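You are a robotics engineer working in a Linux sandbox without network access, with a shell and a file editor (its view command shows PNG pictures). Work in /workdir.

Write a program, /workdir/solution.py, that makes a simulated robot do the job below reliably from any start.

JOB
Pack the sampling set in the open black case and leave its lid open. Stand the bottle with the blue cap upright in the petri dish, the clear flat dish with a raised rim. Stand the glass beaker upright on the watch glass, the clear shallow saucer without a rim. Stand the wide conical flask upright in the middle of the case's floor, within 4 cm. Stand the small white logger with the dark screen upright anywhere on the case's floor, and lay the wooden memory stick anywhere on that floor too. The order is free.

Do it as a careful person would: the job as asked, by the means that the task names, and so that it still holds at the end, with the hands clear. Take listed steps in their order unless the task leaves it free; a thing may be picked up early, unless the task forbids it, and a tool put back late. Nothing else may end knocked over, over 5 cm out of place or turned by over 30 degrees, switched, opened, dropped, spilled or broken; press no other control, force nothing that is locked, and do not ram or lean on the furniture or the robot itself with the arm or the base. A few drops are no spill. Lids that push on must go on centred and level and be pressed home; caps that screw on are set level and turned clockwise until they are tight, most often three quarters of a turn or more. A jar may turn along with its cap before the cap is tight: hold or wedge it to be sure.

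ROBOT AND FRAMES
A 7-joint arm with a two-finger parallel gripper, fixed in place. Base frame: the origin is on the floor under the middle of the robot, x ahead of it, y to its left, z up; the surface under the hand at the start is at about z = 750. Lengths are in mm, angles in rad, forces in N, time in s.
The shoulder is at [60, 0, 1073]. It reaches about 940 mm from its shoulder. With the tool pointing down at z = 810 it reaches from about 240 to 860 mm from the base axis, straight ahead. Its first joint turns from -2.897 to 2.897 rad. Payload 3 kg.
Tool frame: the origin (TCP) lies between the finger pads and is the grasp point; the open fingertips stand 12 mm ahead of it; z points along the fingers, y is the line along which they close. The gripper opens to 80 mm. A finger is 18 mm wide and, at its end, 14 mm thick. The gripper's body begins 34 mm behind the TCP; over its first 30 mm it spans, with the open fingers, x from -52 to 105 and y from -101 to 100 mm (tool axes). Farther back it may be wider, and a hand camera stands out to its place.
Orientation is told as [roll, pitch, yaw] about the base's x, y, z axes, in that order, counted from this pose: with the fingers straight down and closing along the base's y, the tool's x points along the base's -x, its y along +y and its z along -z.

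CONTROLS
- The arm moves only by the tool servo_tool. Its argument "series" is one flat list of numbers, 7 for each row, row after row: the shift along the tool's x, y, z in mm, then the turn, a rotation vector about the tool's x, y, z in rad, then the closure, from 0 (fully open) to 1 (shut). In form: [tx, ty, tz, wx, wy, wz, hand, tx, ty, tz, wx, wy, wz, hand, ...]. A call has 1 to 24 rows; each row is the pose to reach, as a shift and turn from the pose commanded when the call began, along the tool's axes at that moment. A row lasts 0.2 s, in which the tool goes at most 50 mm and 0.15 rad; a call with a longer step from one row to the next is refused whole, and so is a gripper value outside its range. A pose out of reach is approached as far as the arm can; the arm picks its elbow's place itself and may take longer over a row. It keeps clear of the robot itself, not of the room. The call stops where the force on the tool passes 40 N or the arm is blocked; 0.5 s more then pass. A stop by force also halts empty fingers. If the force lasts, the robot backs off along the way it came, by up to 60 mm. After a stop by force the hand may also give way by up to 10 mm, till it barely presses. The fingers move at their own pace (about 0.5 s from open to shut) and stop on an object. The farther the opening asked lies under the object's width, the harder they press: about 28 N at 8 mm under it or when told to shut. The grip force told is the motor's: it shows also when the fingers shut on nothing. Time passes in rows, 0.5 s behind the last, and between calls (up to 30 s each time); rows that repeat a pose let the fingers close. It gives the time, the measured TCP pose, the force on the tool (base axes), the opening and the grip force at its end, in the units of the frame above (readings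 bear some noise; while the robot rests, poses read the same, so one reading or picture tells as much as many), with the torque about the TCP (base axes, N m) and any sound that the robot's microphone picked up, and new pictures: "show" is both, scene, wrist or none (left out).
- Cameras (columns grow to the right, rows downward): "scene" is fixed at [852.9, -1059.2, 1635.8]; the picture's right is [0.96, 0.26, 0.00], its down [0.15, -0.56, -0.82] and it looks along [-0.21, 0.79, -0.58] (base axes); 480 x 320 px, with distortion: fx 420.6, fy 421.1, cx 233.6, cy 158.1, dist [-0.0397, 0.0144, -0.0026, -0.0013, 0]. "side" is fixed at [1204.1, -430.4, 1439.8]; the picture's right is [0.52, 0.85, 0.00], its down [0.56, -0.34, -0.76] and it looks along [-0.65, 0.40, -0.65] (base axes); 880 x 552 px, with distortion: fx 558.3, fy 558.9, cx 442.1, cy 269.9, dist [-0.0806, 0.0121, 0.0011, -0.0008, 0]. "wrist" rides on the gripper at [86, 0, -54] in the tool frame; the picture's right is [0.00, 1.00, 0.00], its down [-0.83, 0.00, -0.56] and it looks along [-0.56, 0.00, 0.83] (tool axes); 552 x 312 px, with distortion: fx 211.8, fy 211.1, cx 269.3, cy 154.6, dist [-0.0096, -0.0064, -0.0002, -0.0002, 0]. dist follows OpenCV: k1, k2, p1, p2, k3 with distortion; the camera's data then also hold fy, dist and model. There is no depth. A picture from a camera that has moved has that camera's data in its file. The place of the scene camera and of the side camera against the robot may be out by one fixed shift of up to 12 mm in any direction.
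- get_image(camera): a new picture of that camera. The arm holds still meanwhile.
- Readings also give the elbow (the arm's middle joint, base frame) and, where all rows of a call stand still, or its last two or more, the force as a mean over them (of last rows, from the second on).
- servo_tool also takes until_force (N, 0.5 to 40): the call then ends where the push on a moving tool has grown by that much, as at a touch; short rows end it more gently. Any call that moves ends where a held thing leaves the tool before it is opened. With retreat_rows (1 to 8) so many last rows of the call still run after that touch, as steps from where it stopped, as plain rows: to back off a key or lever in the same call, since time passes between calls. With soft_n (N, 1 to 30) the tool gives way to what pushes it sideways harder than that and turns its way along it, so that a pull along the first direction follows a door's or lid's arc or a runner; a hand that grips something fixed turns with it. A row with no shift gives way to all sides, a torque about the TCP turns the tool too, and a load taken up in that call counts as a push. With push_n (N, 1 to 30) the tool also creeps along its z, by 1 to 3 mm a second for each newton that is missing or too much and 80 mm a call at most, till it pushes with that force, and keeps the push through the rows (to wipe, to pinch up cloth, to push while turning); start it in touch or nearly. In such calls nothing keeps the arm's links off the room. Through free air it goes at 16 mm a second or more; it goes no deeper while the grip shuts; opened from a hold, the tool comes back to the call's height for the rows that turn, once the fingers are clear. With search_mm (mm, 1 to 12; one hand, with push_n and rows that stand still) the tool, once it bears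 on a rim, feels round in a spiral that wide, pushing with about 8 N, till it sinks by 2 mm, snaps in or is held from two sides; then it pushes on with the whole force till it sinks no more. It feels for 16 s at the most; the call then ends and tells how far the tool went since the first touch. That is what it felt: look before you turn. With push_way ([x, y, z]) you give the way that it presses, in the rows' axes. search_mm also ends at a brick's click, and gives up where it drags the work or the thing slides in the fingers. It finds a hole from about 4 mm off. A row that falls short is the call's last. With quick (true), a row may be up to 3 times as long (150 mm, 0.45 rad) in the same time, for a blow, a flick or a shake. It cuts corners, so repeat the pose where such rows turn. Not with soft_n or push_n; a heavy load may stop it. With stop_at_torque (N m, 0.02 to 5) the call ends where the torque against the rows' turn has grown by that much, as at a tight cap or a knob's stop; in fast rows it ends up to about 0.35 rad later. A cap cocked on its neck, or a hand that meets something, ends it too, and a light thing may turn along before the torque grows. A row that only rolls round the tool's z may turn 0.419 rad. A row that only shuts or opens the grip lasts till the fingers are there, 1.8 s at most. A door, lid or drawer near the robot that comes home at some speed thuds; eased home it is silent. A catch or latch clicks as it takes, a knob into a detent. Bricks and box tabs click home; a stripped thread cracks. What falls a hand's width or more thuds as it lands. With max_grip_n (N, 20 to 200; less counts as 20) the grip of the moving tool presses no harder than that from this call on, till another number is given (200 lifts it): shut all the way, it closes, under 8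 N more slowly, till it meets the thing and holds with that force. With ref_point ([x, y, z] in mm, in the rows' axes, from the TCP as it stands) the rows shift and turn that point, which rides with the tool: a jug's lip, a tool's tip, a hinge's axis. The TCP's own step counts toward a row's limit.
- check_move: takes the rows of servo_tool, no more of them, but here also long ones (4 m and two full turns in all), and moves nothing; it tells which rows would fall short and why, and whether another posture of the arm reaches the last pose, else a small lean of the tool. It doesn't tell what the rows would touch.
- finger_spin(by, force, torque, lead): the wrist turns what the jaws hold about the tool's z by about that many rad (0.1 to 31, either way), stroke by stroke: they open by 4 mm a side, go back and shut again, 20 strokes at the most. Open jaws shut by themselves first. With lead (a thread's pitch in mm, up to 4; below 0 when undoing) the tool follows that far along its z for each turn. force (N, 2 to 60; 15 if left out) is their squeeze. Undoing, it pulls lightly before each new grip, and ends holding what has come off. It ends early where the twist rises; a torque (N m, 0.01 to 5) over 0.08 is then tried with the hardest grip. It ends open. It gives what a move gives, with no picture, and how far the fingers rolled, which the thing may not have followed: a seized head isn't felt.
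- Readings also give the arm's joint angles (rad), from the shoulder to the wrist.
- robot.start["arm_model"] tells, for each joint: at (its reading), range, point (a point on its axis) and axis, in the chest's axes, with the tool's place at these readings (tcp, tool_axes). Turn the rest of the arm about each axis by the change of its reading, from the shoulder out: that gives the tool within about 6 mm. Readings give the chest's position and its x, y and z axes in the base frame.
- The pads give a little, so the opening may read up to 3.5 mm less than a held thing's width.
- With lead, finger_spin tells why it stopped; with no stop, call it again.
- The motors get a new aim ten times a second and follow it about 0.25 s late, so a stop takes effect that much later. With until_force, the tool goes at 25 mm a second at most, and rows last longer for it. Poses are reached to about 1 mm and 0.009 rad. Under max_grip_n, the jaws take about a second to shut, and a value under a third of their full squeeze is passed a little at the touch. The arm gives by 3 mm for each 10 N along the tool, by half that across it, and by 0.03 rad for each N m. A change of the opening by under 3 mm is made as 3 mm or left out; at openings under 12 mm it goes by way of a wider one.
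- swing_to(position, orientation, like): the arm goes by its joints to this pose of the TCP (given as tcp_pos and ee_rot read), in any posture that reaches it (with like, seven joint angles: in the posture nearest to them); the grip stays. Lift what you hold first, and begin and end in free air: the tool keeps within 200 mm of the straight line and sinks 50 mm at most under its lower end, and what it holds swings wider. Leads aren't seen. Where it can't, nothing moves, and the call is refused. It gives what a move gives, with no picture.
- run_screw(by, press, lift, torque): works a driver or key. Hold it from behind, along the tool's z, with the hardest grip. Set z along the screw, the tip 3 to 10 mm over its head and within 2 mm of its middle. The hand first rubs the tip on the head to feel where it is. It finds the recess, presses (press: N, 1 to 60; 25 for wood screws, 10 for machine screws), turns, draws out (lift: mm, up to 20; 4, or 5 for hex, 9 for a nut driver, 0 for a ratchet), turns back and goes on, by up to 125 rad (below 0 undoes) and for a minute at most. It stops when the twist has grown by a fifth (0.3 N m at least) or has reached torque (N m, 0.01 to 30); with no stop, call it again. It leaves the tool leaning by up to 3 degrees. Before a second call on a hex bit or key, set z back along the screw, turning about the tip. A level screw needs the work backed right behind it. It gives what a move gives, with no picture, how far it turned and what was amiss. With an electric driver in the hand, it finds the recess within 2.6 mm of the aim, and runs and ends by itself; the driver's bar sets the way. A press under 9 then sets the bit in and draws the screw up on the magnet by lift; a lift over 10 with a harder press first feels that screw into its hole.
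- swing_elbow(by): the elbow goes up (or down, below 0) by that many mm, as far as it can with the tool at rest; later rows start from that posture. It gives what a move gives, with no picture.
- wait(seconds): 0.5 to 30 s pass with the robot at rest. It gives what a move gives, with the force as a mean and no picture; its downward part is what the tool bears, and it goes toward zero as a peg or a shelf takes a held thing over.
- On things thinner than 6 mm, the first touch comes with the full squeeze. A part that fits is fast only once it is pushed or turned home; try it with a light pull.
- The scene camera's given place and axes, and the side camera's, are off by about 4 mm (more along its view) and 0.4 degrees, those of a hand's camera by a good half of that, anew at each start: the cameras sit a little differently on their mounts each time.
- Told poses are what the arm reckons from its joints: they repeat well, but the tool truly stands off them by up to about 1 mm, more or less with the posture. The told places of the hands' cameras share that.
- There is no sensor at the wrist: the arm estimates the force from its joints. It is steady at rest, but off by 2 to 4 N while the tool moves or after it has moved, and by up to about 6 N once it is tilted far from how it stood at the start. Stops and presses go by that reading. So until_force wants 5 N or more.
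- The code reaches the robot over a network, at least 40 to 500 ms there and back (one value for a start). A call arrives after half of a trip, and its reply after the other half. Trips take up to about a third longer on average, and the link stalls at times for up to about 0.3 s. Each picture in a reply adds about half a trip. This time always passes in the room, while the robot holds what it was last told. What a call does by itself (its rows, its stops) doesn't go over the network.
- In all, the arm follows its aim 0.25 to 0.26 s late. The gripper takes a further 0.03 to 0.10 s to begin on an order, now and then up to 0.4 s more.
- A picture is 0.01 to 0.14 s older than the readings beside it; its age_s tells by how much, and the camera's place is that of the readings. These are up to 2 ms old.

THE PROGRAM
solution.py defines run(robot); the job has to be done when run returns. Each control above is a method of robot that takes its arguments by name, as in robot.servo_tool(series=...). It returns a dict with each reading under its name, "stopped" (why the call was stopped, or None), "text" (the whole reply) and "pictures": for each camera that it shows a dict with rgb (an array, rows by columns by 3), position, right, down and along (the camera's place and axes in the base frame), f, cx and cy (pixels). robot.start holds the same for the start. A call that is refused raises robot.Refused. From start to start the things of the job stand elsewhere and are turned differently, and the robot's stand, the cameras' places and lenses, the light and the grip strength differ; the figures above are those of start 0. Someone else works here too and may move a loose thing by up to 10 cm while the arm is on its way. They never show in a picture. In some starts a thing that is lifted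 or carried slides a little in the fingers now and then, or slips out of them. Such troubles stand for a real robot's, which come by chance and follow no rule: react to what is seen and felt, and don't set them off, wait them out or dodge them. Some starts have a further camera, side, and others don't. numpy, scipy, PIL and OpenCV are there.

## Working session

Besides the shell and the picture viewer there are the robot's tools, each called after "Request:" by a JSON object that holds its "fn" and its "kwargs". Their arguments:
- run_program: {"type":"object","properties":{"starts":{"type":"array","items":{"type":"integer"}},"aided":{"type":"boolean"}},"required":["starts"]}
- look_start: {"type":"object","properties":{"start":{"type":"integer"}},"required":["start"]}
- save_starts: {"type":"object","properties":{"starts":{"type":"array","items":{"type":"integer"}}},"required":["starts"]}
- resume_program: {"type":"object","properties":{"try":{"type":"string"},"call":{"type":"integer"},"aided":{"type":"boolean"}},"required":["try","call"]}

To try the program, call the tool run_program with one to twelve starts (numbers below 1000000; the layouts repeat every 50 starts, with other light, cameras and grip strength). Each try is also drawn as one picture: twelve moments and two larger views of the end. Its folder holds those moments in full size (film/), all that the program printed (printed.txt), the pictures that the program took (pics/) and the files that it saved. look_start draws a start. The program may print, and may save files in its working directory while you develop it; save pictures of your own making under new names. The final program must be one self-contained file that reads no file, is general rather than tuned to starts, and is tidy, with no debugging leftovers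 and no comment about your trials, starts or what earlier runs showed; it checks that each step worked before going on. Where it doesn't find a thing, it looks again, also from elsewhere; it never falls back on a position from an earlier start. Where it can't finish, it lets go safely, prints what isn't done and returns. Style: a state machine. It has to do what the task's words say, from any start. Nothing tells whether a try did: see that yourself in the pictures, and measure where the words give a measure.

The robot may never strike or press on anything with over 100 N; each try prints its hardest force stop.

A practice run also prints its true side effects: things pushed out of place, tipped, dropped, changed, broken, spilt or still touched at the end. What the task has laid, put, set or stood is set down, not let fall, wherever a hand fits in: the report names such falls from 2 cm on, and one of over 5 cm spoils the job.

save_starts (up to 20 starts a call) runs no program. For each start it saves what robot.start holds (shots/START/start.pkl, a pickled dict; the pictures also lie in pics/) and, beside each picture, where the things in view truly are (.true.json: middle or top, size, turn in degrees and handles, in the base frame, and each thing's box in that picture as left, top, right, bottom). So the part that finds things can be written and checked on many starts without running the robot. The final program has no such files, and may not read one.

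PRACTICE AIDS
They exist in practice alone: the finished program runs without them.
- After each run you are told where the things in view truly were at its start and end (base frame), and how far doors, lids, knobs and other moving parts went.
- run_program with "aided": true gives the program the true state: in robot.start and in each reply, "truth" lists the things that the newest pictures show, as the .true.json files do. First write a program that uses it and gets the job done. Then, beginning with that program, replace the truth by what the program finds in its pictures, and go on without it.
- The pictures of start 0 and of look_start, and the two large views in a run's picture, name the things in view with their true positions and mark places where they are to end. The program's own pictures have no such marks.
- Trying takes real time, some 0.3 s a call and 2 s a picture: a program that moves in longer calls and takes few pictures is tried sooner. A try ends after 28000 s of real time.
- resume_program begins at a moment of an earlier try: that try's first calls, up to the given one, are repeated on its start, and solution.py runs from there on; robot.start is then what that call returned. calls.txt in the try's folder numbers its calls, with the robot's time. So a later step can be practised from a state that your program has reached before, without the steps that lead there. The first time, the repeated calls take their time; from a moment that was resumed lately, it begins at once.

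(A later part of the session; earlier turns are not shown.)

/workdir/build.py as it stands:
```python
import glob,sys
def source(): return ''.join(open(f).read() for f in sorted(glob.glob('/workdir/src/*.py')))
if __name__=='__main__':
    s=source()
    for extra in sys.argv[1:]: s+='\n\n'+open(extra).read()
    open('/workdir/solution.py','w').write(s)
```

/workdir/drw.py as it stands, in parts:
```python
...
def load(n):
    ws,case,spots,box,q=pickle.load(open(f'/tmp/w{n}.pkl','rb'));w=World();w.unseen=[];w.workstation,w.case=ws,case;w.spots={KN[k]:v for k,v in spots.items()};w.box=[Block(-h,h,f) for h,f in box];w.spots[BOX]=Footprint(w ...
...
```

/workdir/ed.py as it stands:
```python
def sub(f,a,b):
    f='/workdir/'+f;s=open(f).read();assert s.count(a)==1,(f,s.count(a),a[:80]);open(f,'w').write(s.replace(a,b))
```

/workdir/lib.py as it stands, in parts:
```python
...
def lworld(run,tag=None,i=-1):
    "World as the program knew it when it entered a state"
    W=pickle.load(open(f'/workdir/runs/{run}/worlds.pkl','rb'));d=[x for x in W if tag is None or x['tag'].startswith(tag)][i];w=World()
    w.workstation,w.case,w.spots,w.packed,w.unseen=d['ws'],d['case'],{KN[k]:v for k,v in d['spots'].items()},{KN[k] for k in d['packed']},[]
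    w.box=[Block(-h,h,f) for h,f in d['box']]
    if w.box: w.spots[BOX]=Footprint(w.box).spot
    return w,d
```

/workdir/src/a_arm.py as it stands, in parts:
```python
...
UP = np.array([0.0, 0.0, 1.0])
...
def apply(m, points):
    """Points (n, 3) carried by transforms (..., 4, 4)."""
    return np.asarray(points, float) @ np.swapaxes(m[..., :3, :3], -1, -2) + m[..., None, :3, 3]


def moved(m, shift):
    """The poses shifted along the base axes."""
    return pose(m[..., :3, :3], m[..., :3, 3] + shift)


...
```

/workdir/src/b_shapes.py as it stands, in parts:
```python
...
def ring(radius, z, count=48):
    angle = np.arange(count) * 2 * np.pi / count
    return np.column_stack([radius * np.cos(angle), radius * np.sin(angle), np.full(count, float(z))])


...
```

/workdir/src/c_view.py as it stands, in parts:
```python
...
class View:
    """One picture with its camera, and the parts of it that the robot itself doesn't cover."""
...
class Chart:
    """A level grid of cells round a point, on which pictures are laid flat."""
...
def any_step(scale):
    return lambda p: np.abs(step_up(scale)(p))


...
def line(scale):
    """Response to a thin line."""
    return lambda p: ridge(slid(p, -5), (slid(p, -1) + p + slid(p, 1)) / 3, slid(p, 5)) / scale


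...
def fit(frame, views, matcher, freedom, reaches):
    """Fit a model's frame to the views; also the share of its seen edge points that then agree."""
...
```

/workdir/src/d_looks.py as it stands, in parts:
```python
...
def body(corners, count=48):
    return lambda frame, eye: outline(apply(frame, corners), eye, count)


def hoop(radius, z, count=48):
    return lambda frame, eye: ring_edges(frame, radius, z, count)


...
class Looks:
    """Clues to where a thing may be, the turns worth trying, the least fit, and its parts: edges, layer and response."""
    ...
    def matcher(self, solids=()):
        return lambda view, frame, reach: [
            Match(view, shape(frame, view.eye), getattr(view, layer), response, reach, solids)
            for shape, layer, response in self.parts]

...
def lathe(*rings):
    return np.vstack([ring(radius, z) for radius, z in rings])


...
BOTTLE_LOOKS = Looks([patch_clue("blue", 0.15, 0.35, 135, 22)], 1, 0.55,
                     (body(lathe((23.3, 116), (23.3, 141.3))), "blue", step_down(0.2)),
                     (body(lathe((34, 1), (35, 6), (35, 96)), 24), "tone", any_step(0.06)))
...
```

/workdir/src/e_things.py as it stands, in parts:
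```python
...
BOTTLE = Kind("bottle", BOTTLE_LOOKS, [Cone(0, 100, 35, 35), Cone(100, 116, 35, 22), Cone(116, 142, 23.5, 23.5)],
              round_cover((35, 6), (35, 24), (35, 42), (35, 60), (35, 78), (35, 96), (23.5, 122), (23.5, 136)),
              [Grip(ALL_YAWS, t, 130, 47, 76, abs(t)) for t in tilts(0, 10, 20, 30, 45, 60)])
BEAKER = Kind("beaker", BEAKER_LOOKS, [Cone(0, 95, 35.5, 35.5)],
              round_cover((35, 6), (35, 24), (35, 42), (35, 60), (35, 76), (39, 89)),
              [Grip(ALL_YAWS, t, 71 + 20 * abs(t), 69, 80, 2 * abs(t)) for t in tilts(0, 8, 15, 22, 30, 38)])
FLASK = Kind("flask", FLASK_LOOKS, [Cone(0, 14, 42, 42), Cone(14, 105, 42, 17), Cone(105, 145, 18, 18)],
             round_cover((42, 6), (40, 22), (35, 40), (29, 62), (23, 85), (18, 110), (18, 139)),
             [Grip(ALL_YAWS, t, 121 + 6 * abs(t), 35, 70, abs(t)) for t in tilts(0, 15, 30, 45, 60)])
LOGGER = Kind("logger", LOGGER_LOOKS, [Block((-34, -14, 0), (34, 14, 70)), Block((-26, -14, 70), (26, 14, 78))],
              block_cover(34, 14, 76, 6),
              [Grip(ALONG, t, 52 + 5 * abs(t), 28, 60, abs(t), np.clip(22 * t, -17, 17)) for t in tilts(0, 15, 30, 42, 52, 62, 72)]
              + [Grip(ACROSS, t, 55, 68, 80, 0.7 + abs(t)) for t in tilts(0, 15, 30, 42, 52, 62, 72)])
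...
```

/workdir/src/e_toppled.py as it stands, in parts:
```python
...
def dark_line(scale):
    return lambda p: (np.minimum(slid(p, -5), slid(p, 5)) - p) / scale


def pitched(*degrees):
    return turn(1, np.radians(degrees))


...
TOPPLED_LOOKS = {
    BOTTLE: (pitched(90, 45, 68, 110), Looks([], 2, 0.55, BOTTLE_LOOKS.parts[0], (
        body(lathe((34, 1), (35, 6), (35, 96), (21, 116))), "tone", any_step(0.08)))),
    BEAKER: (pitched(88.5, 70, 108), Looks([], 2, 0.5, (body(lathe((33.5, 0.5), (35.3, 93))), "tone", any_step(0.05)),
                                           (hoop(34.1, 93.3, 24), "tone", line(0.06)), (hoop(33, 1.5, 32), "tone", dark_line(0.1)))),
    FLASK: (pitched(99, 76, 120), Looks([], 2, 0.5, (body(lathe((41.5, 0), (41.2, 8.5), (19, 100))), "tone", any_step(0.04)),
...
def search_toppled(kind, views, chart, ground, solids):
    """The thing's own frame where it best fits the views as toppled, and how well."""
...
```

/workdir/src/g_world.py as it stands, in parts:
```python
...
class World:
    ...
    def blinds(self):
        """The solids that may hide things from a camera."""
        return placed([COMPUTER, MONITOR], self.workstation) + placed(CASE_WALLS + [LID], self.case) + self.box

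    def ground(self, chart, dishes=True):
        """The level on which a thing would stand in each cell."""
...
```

View /workdir/v/a.png

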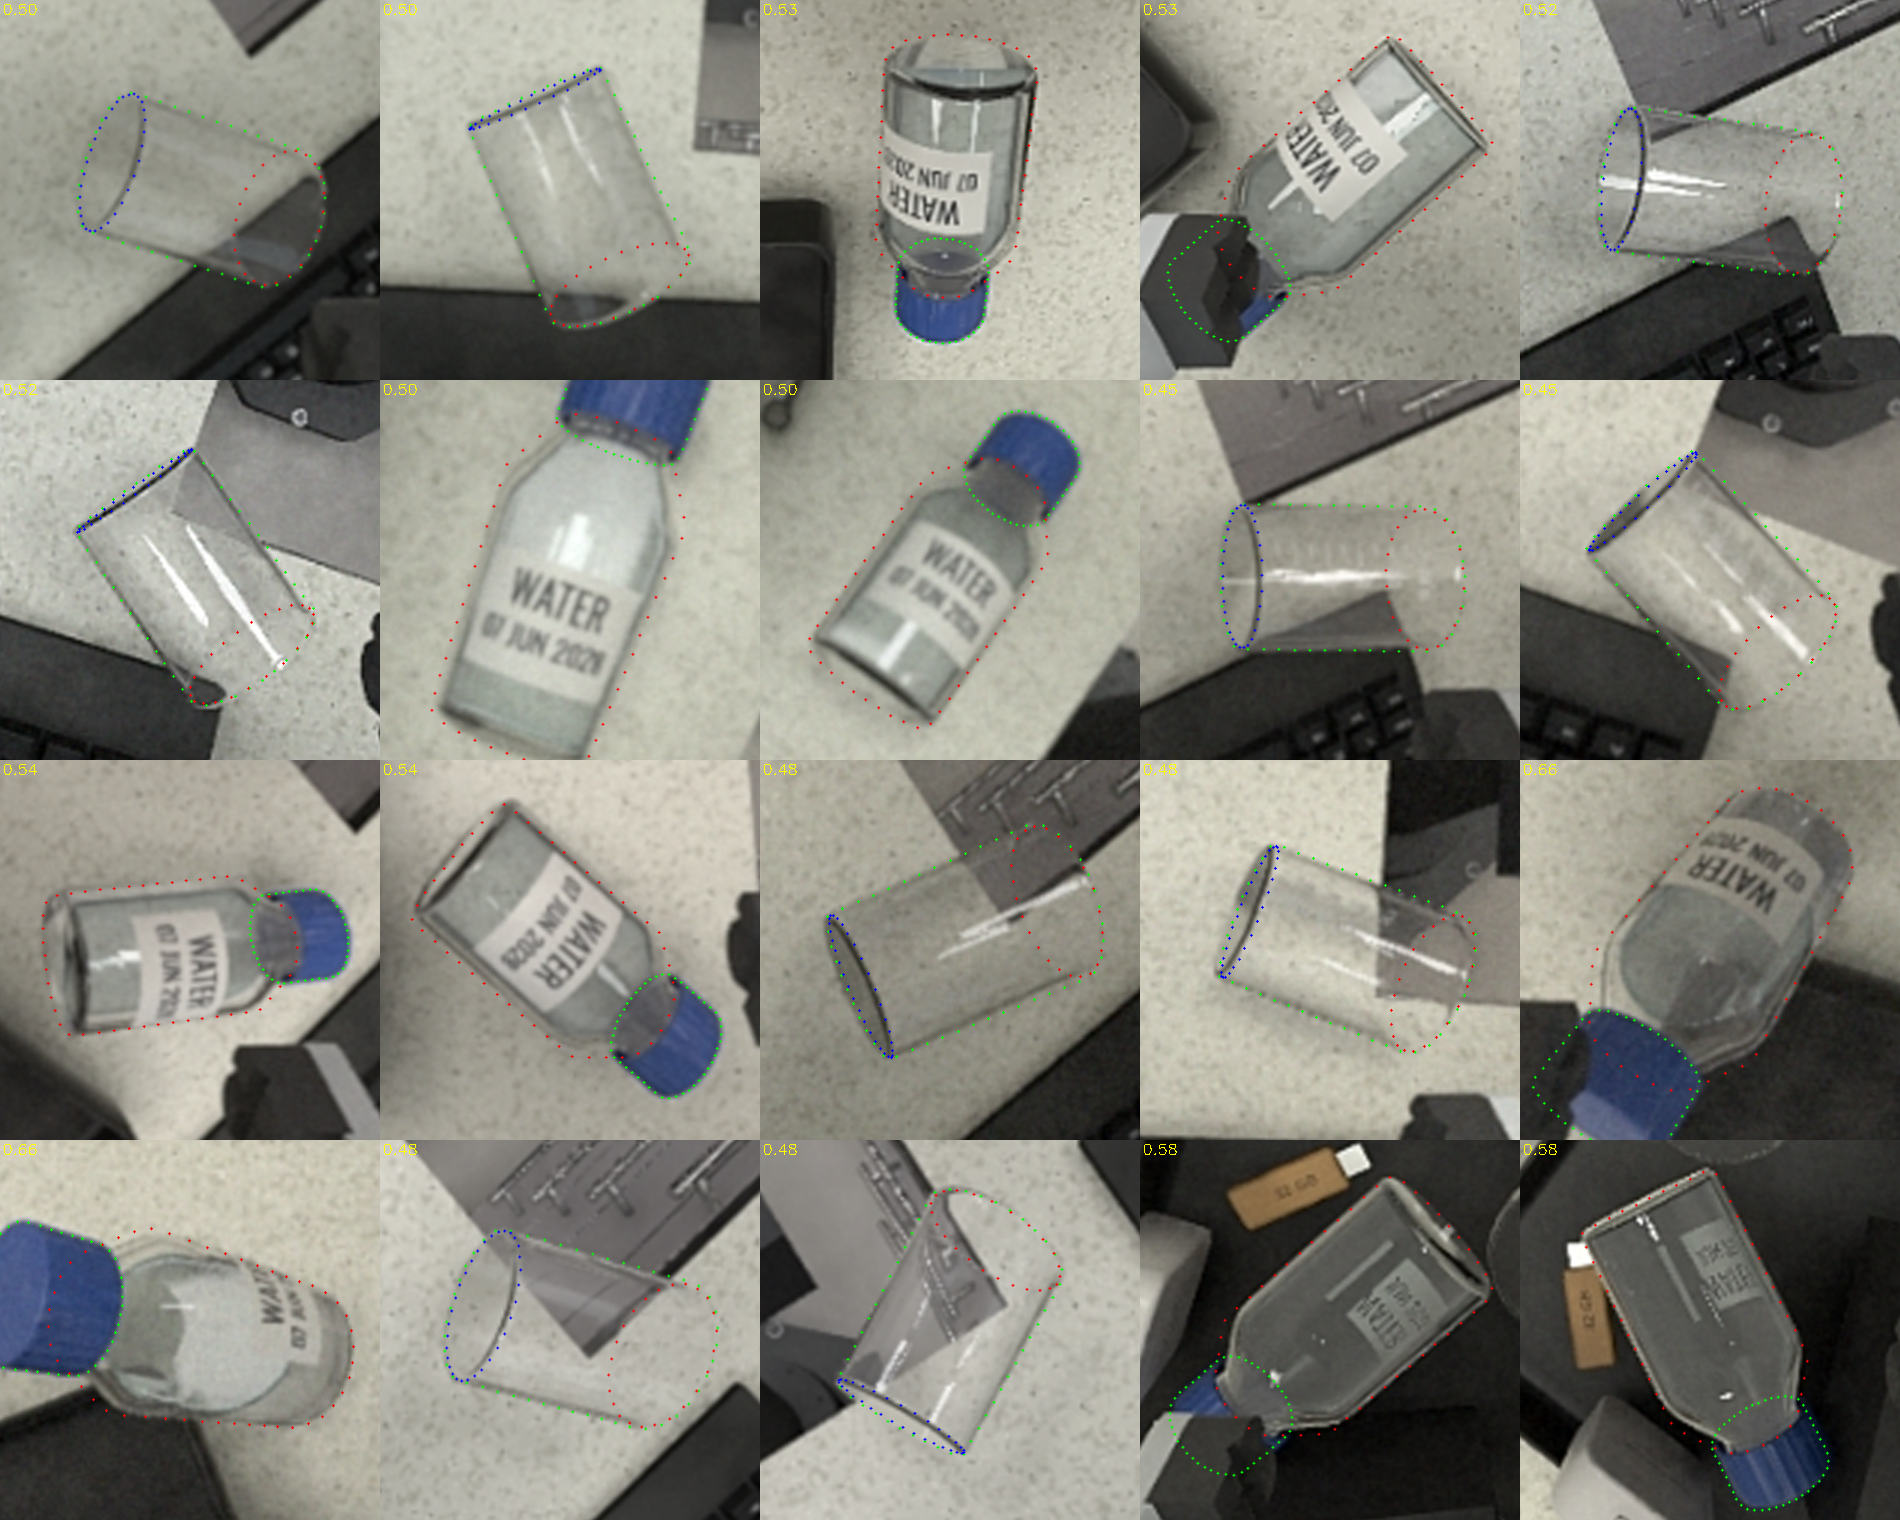

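```bash
cd /workdir && cat > t54.py <<'EOF'
from lib import *
K={'bottle':BOTTLE,'beaker':BEAKER,'flask':FLASK,'logger':LOGGER}
N={'bottle':'water bottle','beaker':'lab beaker','flask':'conical flask','logger':'room logger'}
def mk(d): v=View.__new__(View);v.__dict__=d;return v
C=pickle.load(open('/tmp/lying.pkl','rb'))
for c in C: c['V']=[mk(d) for d in c['V']]
def ev(k,ns=(3,4),false=True,verbose=False):
    kind=K[k];T=[];F=[];E=[]
    for c in C:
        if c['k']!=k and not false: continue
        w,d=lworld(c['run'],'relocate '+c['k'],-1);near=w.spots[K[c['k']]];t=c['all'].get(N[k])
        if c['k']!=k and t and t['tilt']>20: continue
        for n in ns if c['k']==k else ns[:1]:
            chart=Chart(near,200,3);f,g=search_toppled(kind,c['V'][:n],chart,w.ground(chart),w.blinds())
            if c['k']==k:
                e=apply(f,[t['size'][2]/2*UP])[0]-t['centre'];T.append(g if np.linalg.norm(e)<9 else -g);E.append([np.hypot(*e[:2]),e[2],np.degrees(np.arccos(f[2,2]))-t['tilt']])
            else: F.append(g)
    print(k,'true',np.array(T),'\n   false',np.sort(F)[::-1][:6],'err',np.median(E,0),np.abs(E).max(0),flush=True)
if __name__=='__main__':
    TOPPLED_LOOKS[BOTTLE]=(pitched(90,45,68,110),Looks([],2,.55,BOTTLE_LOOKS.parts[0],(body(lathe((33,2),(34,6),(34,88),(19,111))),"tone",any_step(.08))))
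    if sys.argv[1]=='a':
        ev('bottle');ev('flask')
    else:
        ev('beaker')
        TOPPLED_LOOKS[BEAKER]=(pitched(88.5,70,108),Looks([],2,.5,(body(lathe((34,0.5),(35.5,95))),"tone",any_step(.04)),(hoop(34.5,94,10),"tone",line(.04)),(hoop(33.5,1.5,40),"tone",dark_line(.07))))
        ev('beaker')
EOF
(timeout 570 python t54.py a > /tmp/a.txt 2>&1 &) ; timeout 570 python t54.py b; sleep 5; cat /tmp/a.txt
```

```text
beaker true [ 0.55  0.5  -0.4   0.52  0.43  0.45  0.46  0.48  0.49  0.48] 
   false [0.49 0.47 0.44 0.44 0.42 0.41] err [ 2.01  3.9  -0.99] [145.66  34.33  21.68]
beaker true [0.61 0.58 0.58 0.64 0.47 0.52 0.56 0.56 0.52 0.5 ] 
   false [0.54 0.49 0.48 0.47 0.46 0.44] err [ 2.04  1.28 -1.44] [2.91 3.9  2.97]
bottle true [0.62 0.62 0.55 0.57 0.6  0.59 0.69 0.68 0.51 0.54] 
   false [0.33 0.33 0.33 0.32 0.31 0.31] err [2.02 0.   0.  ] [2.56 4.07 0.46]
```

```bash
cd /workdir && cat /tmp/a.txt; python - <<'EOF'
from ed import sub
sub('src/e_toppled.py','''body(lathe((34, 1), (35, 6), (35, 96), (21, 116)))''','''body(lathe((33, 2), (34, 6), (34, 88), (19, 111)))''')
sub('src/e_toppled.py','''(body(lathe((33.5, 0.5), (35.3, 93))), "tone", any_step(0.05)),
                                           (hoop(34.1, 93.3, 24), "tone", line(0.06)), (hoop(33, 1.5, 32), "tone", dark_line(0.1)))),''','''(body(lathe((34, 0.5), (35.5, 95))), "tone", any_step(0.04)),
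                                           (hoop(34.5, 94, 10), "tone", line(0.04)), (hoop(33.5, 1.5, 40), "tone", dark_line(0.07)))),''')
EOF
cat > t55.py <<'EOF'
from t54 import *
out=[]
for k in sys.argv[1].split(','):
  kind=K[k]
  for c in C:
    w,d=lworld(c['run'],'relocate '+c['k'],-1);near=w.spots[K[c['k']]];t=c['all'].get(N[k])
    if c['k']!=k and t and t['tilt']>20: continue
    chart=Chart(near,200,3);V=c['V'][:3];f,g=search_toppled(kind,V,chart,w.ground(chart),w.blinds())
    m=TOPPLED_LOOKS[kind][1].matcher(w.blinds());mid=apply(f,[kind.height/2*UP])[0]
    fresh=fit(f,c['V'][3:6],m,(1,1,1,.01,.01,.01),(3,))[1]
    chance=np.mean([fit(moved(f,o),V,m,(1,1,1,.01,.01,.01),(3,))[1] for o in ring(11,0,6)])
    nm=min((np.linalg.norm(np.array(t['centre'])-mid),n) for n,t in c['all'].items() if 'centre' in t)
    out.append((k,c['k']==k,g,fresh,chance,nm[1],nm[0],np.degrees(np.arccos(f[2,2]))))
for o in sorted(out,key=lambda o:(o[0],-o[2])): print('%s %d g%.2f fresh%.2f chance%.2f %s %.0f t%.0f'%o)
EOF
(timeout 570 python t55.py logger > /tmp/a.txt 2>&1 &) ; timeout 570 python t55.py beaker,flask; sleep 5; cat /tmp/a.txt
```

```text
bottle true [0.62 0.62 0.55 0.57 0.6  0.59 0.69 0.68 0.51 0.54] 
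   false [0.33 0.33 0.33 0.32 0.31 0.31] err [2.02 0.   0.  ] [2.56 4.07 0.46]
flask true [0.56 0.55 0.57 0.57 0.59 0.62 0.61 0.63 0.58 0.6 ] 
   false [0.49 0.44 0.4  0.38 0.37 0.35] err [0.46 1.68 0.  ] [1.11 1.98 2.  ]
beaker 1 g0.61 fresh0.54 chance0.23 lab beaker 3 t86
beaker 1 g0.58 fresh0.66 chance0.29 lab beaker 1 t87
beaker 1 g0.56 fresh0.59 chance0.28 lab beaker 2 t88
beaker 0 g0.54 fresh0.12 chance0.22 lab beaker 25 t88
beaker 1 g0.52 fresh0.53 chance0.26 lab beaker 5 t88
beaker 0 g0.49 fresh0.22 chance0.33 brk key 50 t84
beaker 0 g0.48 fresh0.45 chance0.29 water bottle 21 t94
beaker 1 g0.47 fresh0.54 chance0.24 lab beaker 4 t88
beaker 0 g0.47 fresh0.46 chance0.29 water bottle 18 t85
beaker 0 g0.46 fresh0.48 chance0.28 water bottle 21 t88
beaker 0 g0.44 fresh0.36 chance0.35 function eleven key 32 t92
beaker 0 g0.39 fresh0.26 chance0.25 water bottle 14 t72
beaker 0 g0.37 fresh0.21 chance0.29 pad star key 36 t68
beaker 0 g0.36 fresh0.19 chance0.24 room logger 23 t81
beaker 0 g0.34 fresh0.27 chance0.24 room logger 29 t68
beaker 0 g0.33 fresh0.25 chance0.17 conical flask 119 t77
beaker 0 g0.32 fresh0.30 chance0.22 room logger 33 t112
beaker 0 g0.30 fresh0.27 chance0.20 room logger 63 t92
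beaker 0 g0.29 fresh0.28 chance0.25 room logger 17 t96
flask 1 g0.61 fresh0.61 chance0.22 conical flask 2 t99
flask 1 g0.59 fresh0.63 chance0.22 conical flask 2 t99
flask 1 g0.58 fresh0.55 chance0.26 conical flask 2 t99
flask 1 g0.57 fresh0.58 chance0.27 conical flask 2 t76
flask 1 g0.56 fresh0.52 chance0.22 conical flask 2 t99
flask 0 g0.49 fresh0.25 chance0.41 pad num key 64 t79
flask 0 g0.44 fresh0.23 chance0.32 pad nine key 49 t83
flask 0 g0.40 fresh0.26 chance0.30 comma key 55 t75
flask 0 g0.38 fresh0.26 chance0.23 lab beaker 43 t120
flask 0 g0.37 fresh0.23 chance0.31 pad star key 61 t76
flask 0 g0.35 fresh0.29 chance0.28 water bottle 11 t94
flask 0 g0.35 fresh0.30 chance0.26 water bottle 53 t99
flask 0 g0.34 fresh0.24 chance0.24 water bottle 51 t76
flask 0 g0.33 fresh0.23 chance0.28 fn key 65 t99
flask 0 g0.32 fresh0.26 chance0.20 lab beaker 100 t120
flask 0 g0.30 fresh0.24 chance0.22 logger key 18 t99
flask 0 g0.30 fresh0.23 chance0.19 lab beaker 145 t99
flask 0 g0.29 fresh0.29 chance0.24 room logger 47 t99
flask 0 g0.29 fresh0.28 chance0.28 fn key 56 t120
flask 0 g0.29 fresh0.32 chance0.24 down key 68 t120
flask 0 g0.26 fresh0.26 chance0.22 room logger 42 t99
flask 0 g0.26 fresh0.24 chance0.18 watch glass 45 t99
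logger 1 g0.89 fresh0.86 chance0.36 room logger 1 t90
logger 1 g0.88 fresh0.85 chance0.30 room logger 2 t90
logger 1 g0.88 fresh0.75 chance0.28 room logger 1 t90
logger 1 g0.85 fresh0.85 chance0.30 room logger 2 t90
logger 1 g0.84 fresh0.79 chance0.32 room logger 4 t90
logger 1 g0.77 fresh0.77 chance0.39 room logger 2 t90
logger 1 g0.75 fresh0.79 chance0.35 room logger 2 t88
logger 0 g0.75 fresh0.61 chance0.26 room logger 2 t85
logger 0 g0.63 fresh0.60 chance0.33 water bottle 6 t89
logger 0 g0.59 fresh0.44 chance0.33 petri dish 25 t90
logger 0 g0.45 fresh0.30 chance0.30 water bottle 28 t90
logger 0 g0.30 fresh0.24 chance0.16 conical flask 45 t90
```

```bash
cd /workdir && for r in 027_start14 027_start15 027_start23 027_start3 027_start8; do echo $r; awk '/^relocate logger/{f=1} /^choose/{f=0} f&&/search/' runs/$r/log.txt | head -7; done; grep -h "search logger" runs/026_*/log.txt | awk '{print $4}' | sort | tr '\n' ' '; sed -n 1,40p runs/027_start14/printed.txt
```

```text
027_start14
  search logger 2 0.44 e[-4.5  1.1] z0 y128 1.0s
  search logger 3 0.51 e[-1.9  2.5] z0 y-52 1.2s
  search logger 3 0.49 e[-1.6  2.4] z0 y-52 1.5s
  search logger 3 0.51 e[-1.3  2.6] z0 y-51 1.3s
  search logger 3 0.35 e[-1.6  1.5] z0 y129 1.3s
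  search logger 3 0.44 e[-0.9  1.4] z0 y129 2.0s
027_start15
  search logger 2 0.37 e[-4.  17.8] z2 y-89 1.2s
  search logger 3 0.39 e[-2.2 17.5] z2 y-93 3.2s
  search logger 3 0.39 e[123.4  59.8] z2 y124 3.6s
  search logger 3 0.41 e[-0.1 15.8] z2 y-90 1.2s
  search logger 3 0.38 e[ 0.7 12.7] z2 y-92 1.2s
  search logger 3 0.47 e[ 1.1 12.7] z2 y-92 1.2s
027_start23
  search logger 2 0.22 e[63.5 58.6] z4 y90 1.5s
  search logger 3 0.28 e[ 40.7 106.4] z0 y176 1.6s
  search logger 3 0.23 e[135.5 112. ] z-4 y47 3.5s
  search logger 3 0.24 e[131.8 113.1] z-4 y42 3.4s
  search logger 3 0.22 e[-137.6   75.9] z-4 y179 1.3s
  search logger 3 0.18 e[-103.1   60.3] z-4 y88 1.3s
027_start3
  search logger 2 0.29 e[-34.   79.9] z-4 y133 1.0s
  search logger 3 0.23 e[-59.8  53.3] z-4 y134 1.3s
  search logger 3 0.22 e[ 93.7 206.6] z-4 y44 1.2s
  search logger 3 0.18 e[ -8. -59.] z0 y-89 1.3s
  search logger 3 0.25 e[ 77.8 222.6] z-4 y45 1.2s
  search logger 3 0.19 e[  42.9 -122.4] z0 y44 1.4s
027_start8
  search logger 2 0.29 e[111.  77.] z-26 y142 0.9s
  search logger 3 0.33 e[-73.8 240.8] z70 y-133 2.0s
  search logger 3 0.36 e[-70.2 253.7] z80 y-44 1.2s
  search logger 3 0.37 e[-68.9 260.8] z80 y-44 1.2s
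  search logger 3 0.26 e[111.8  82.2] z-26 y146 1.3s
  search logger 3 0.30 e[121.1  81. ] z-26 y144 1.5s
0.57 0.64 0.71 0.71 0.73 0.74 0.75 0.75 0.75 0.79 0.81 0.82 0.83 Not done: wooden memory stick, logger, bottle, flask
```

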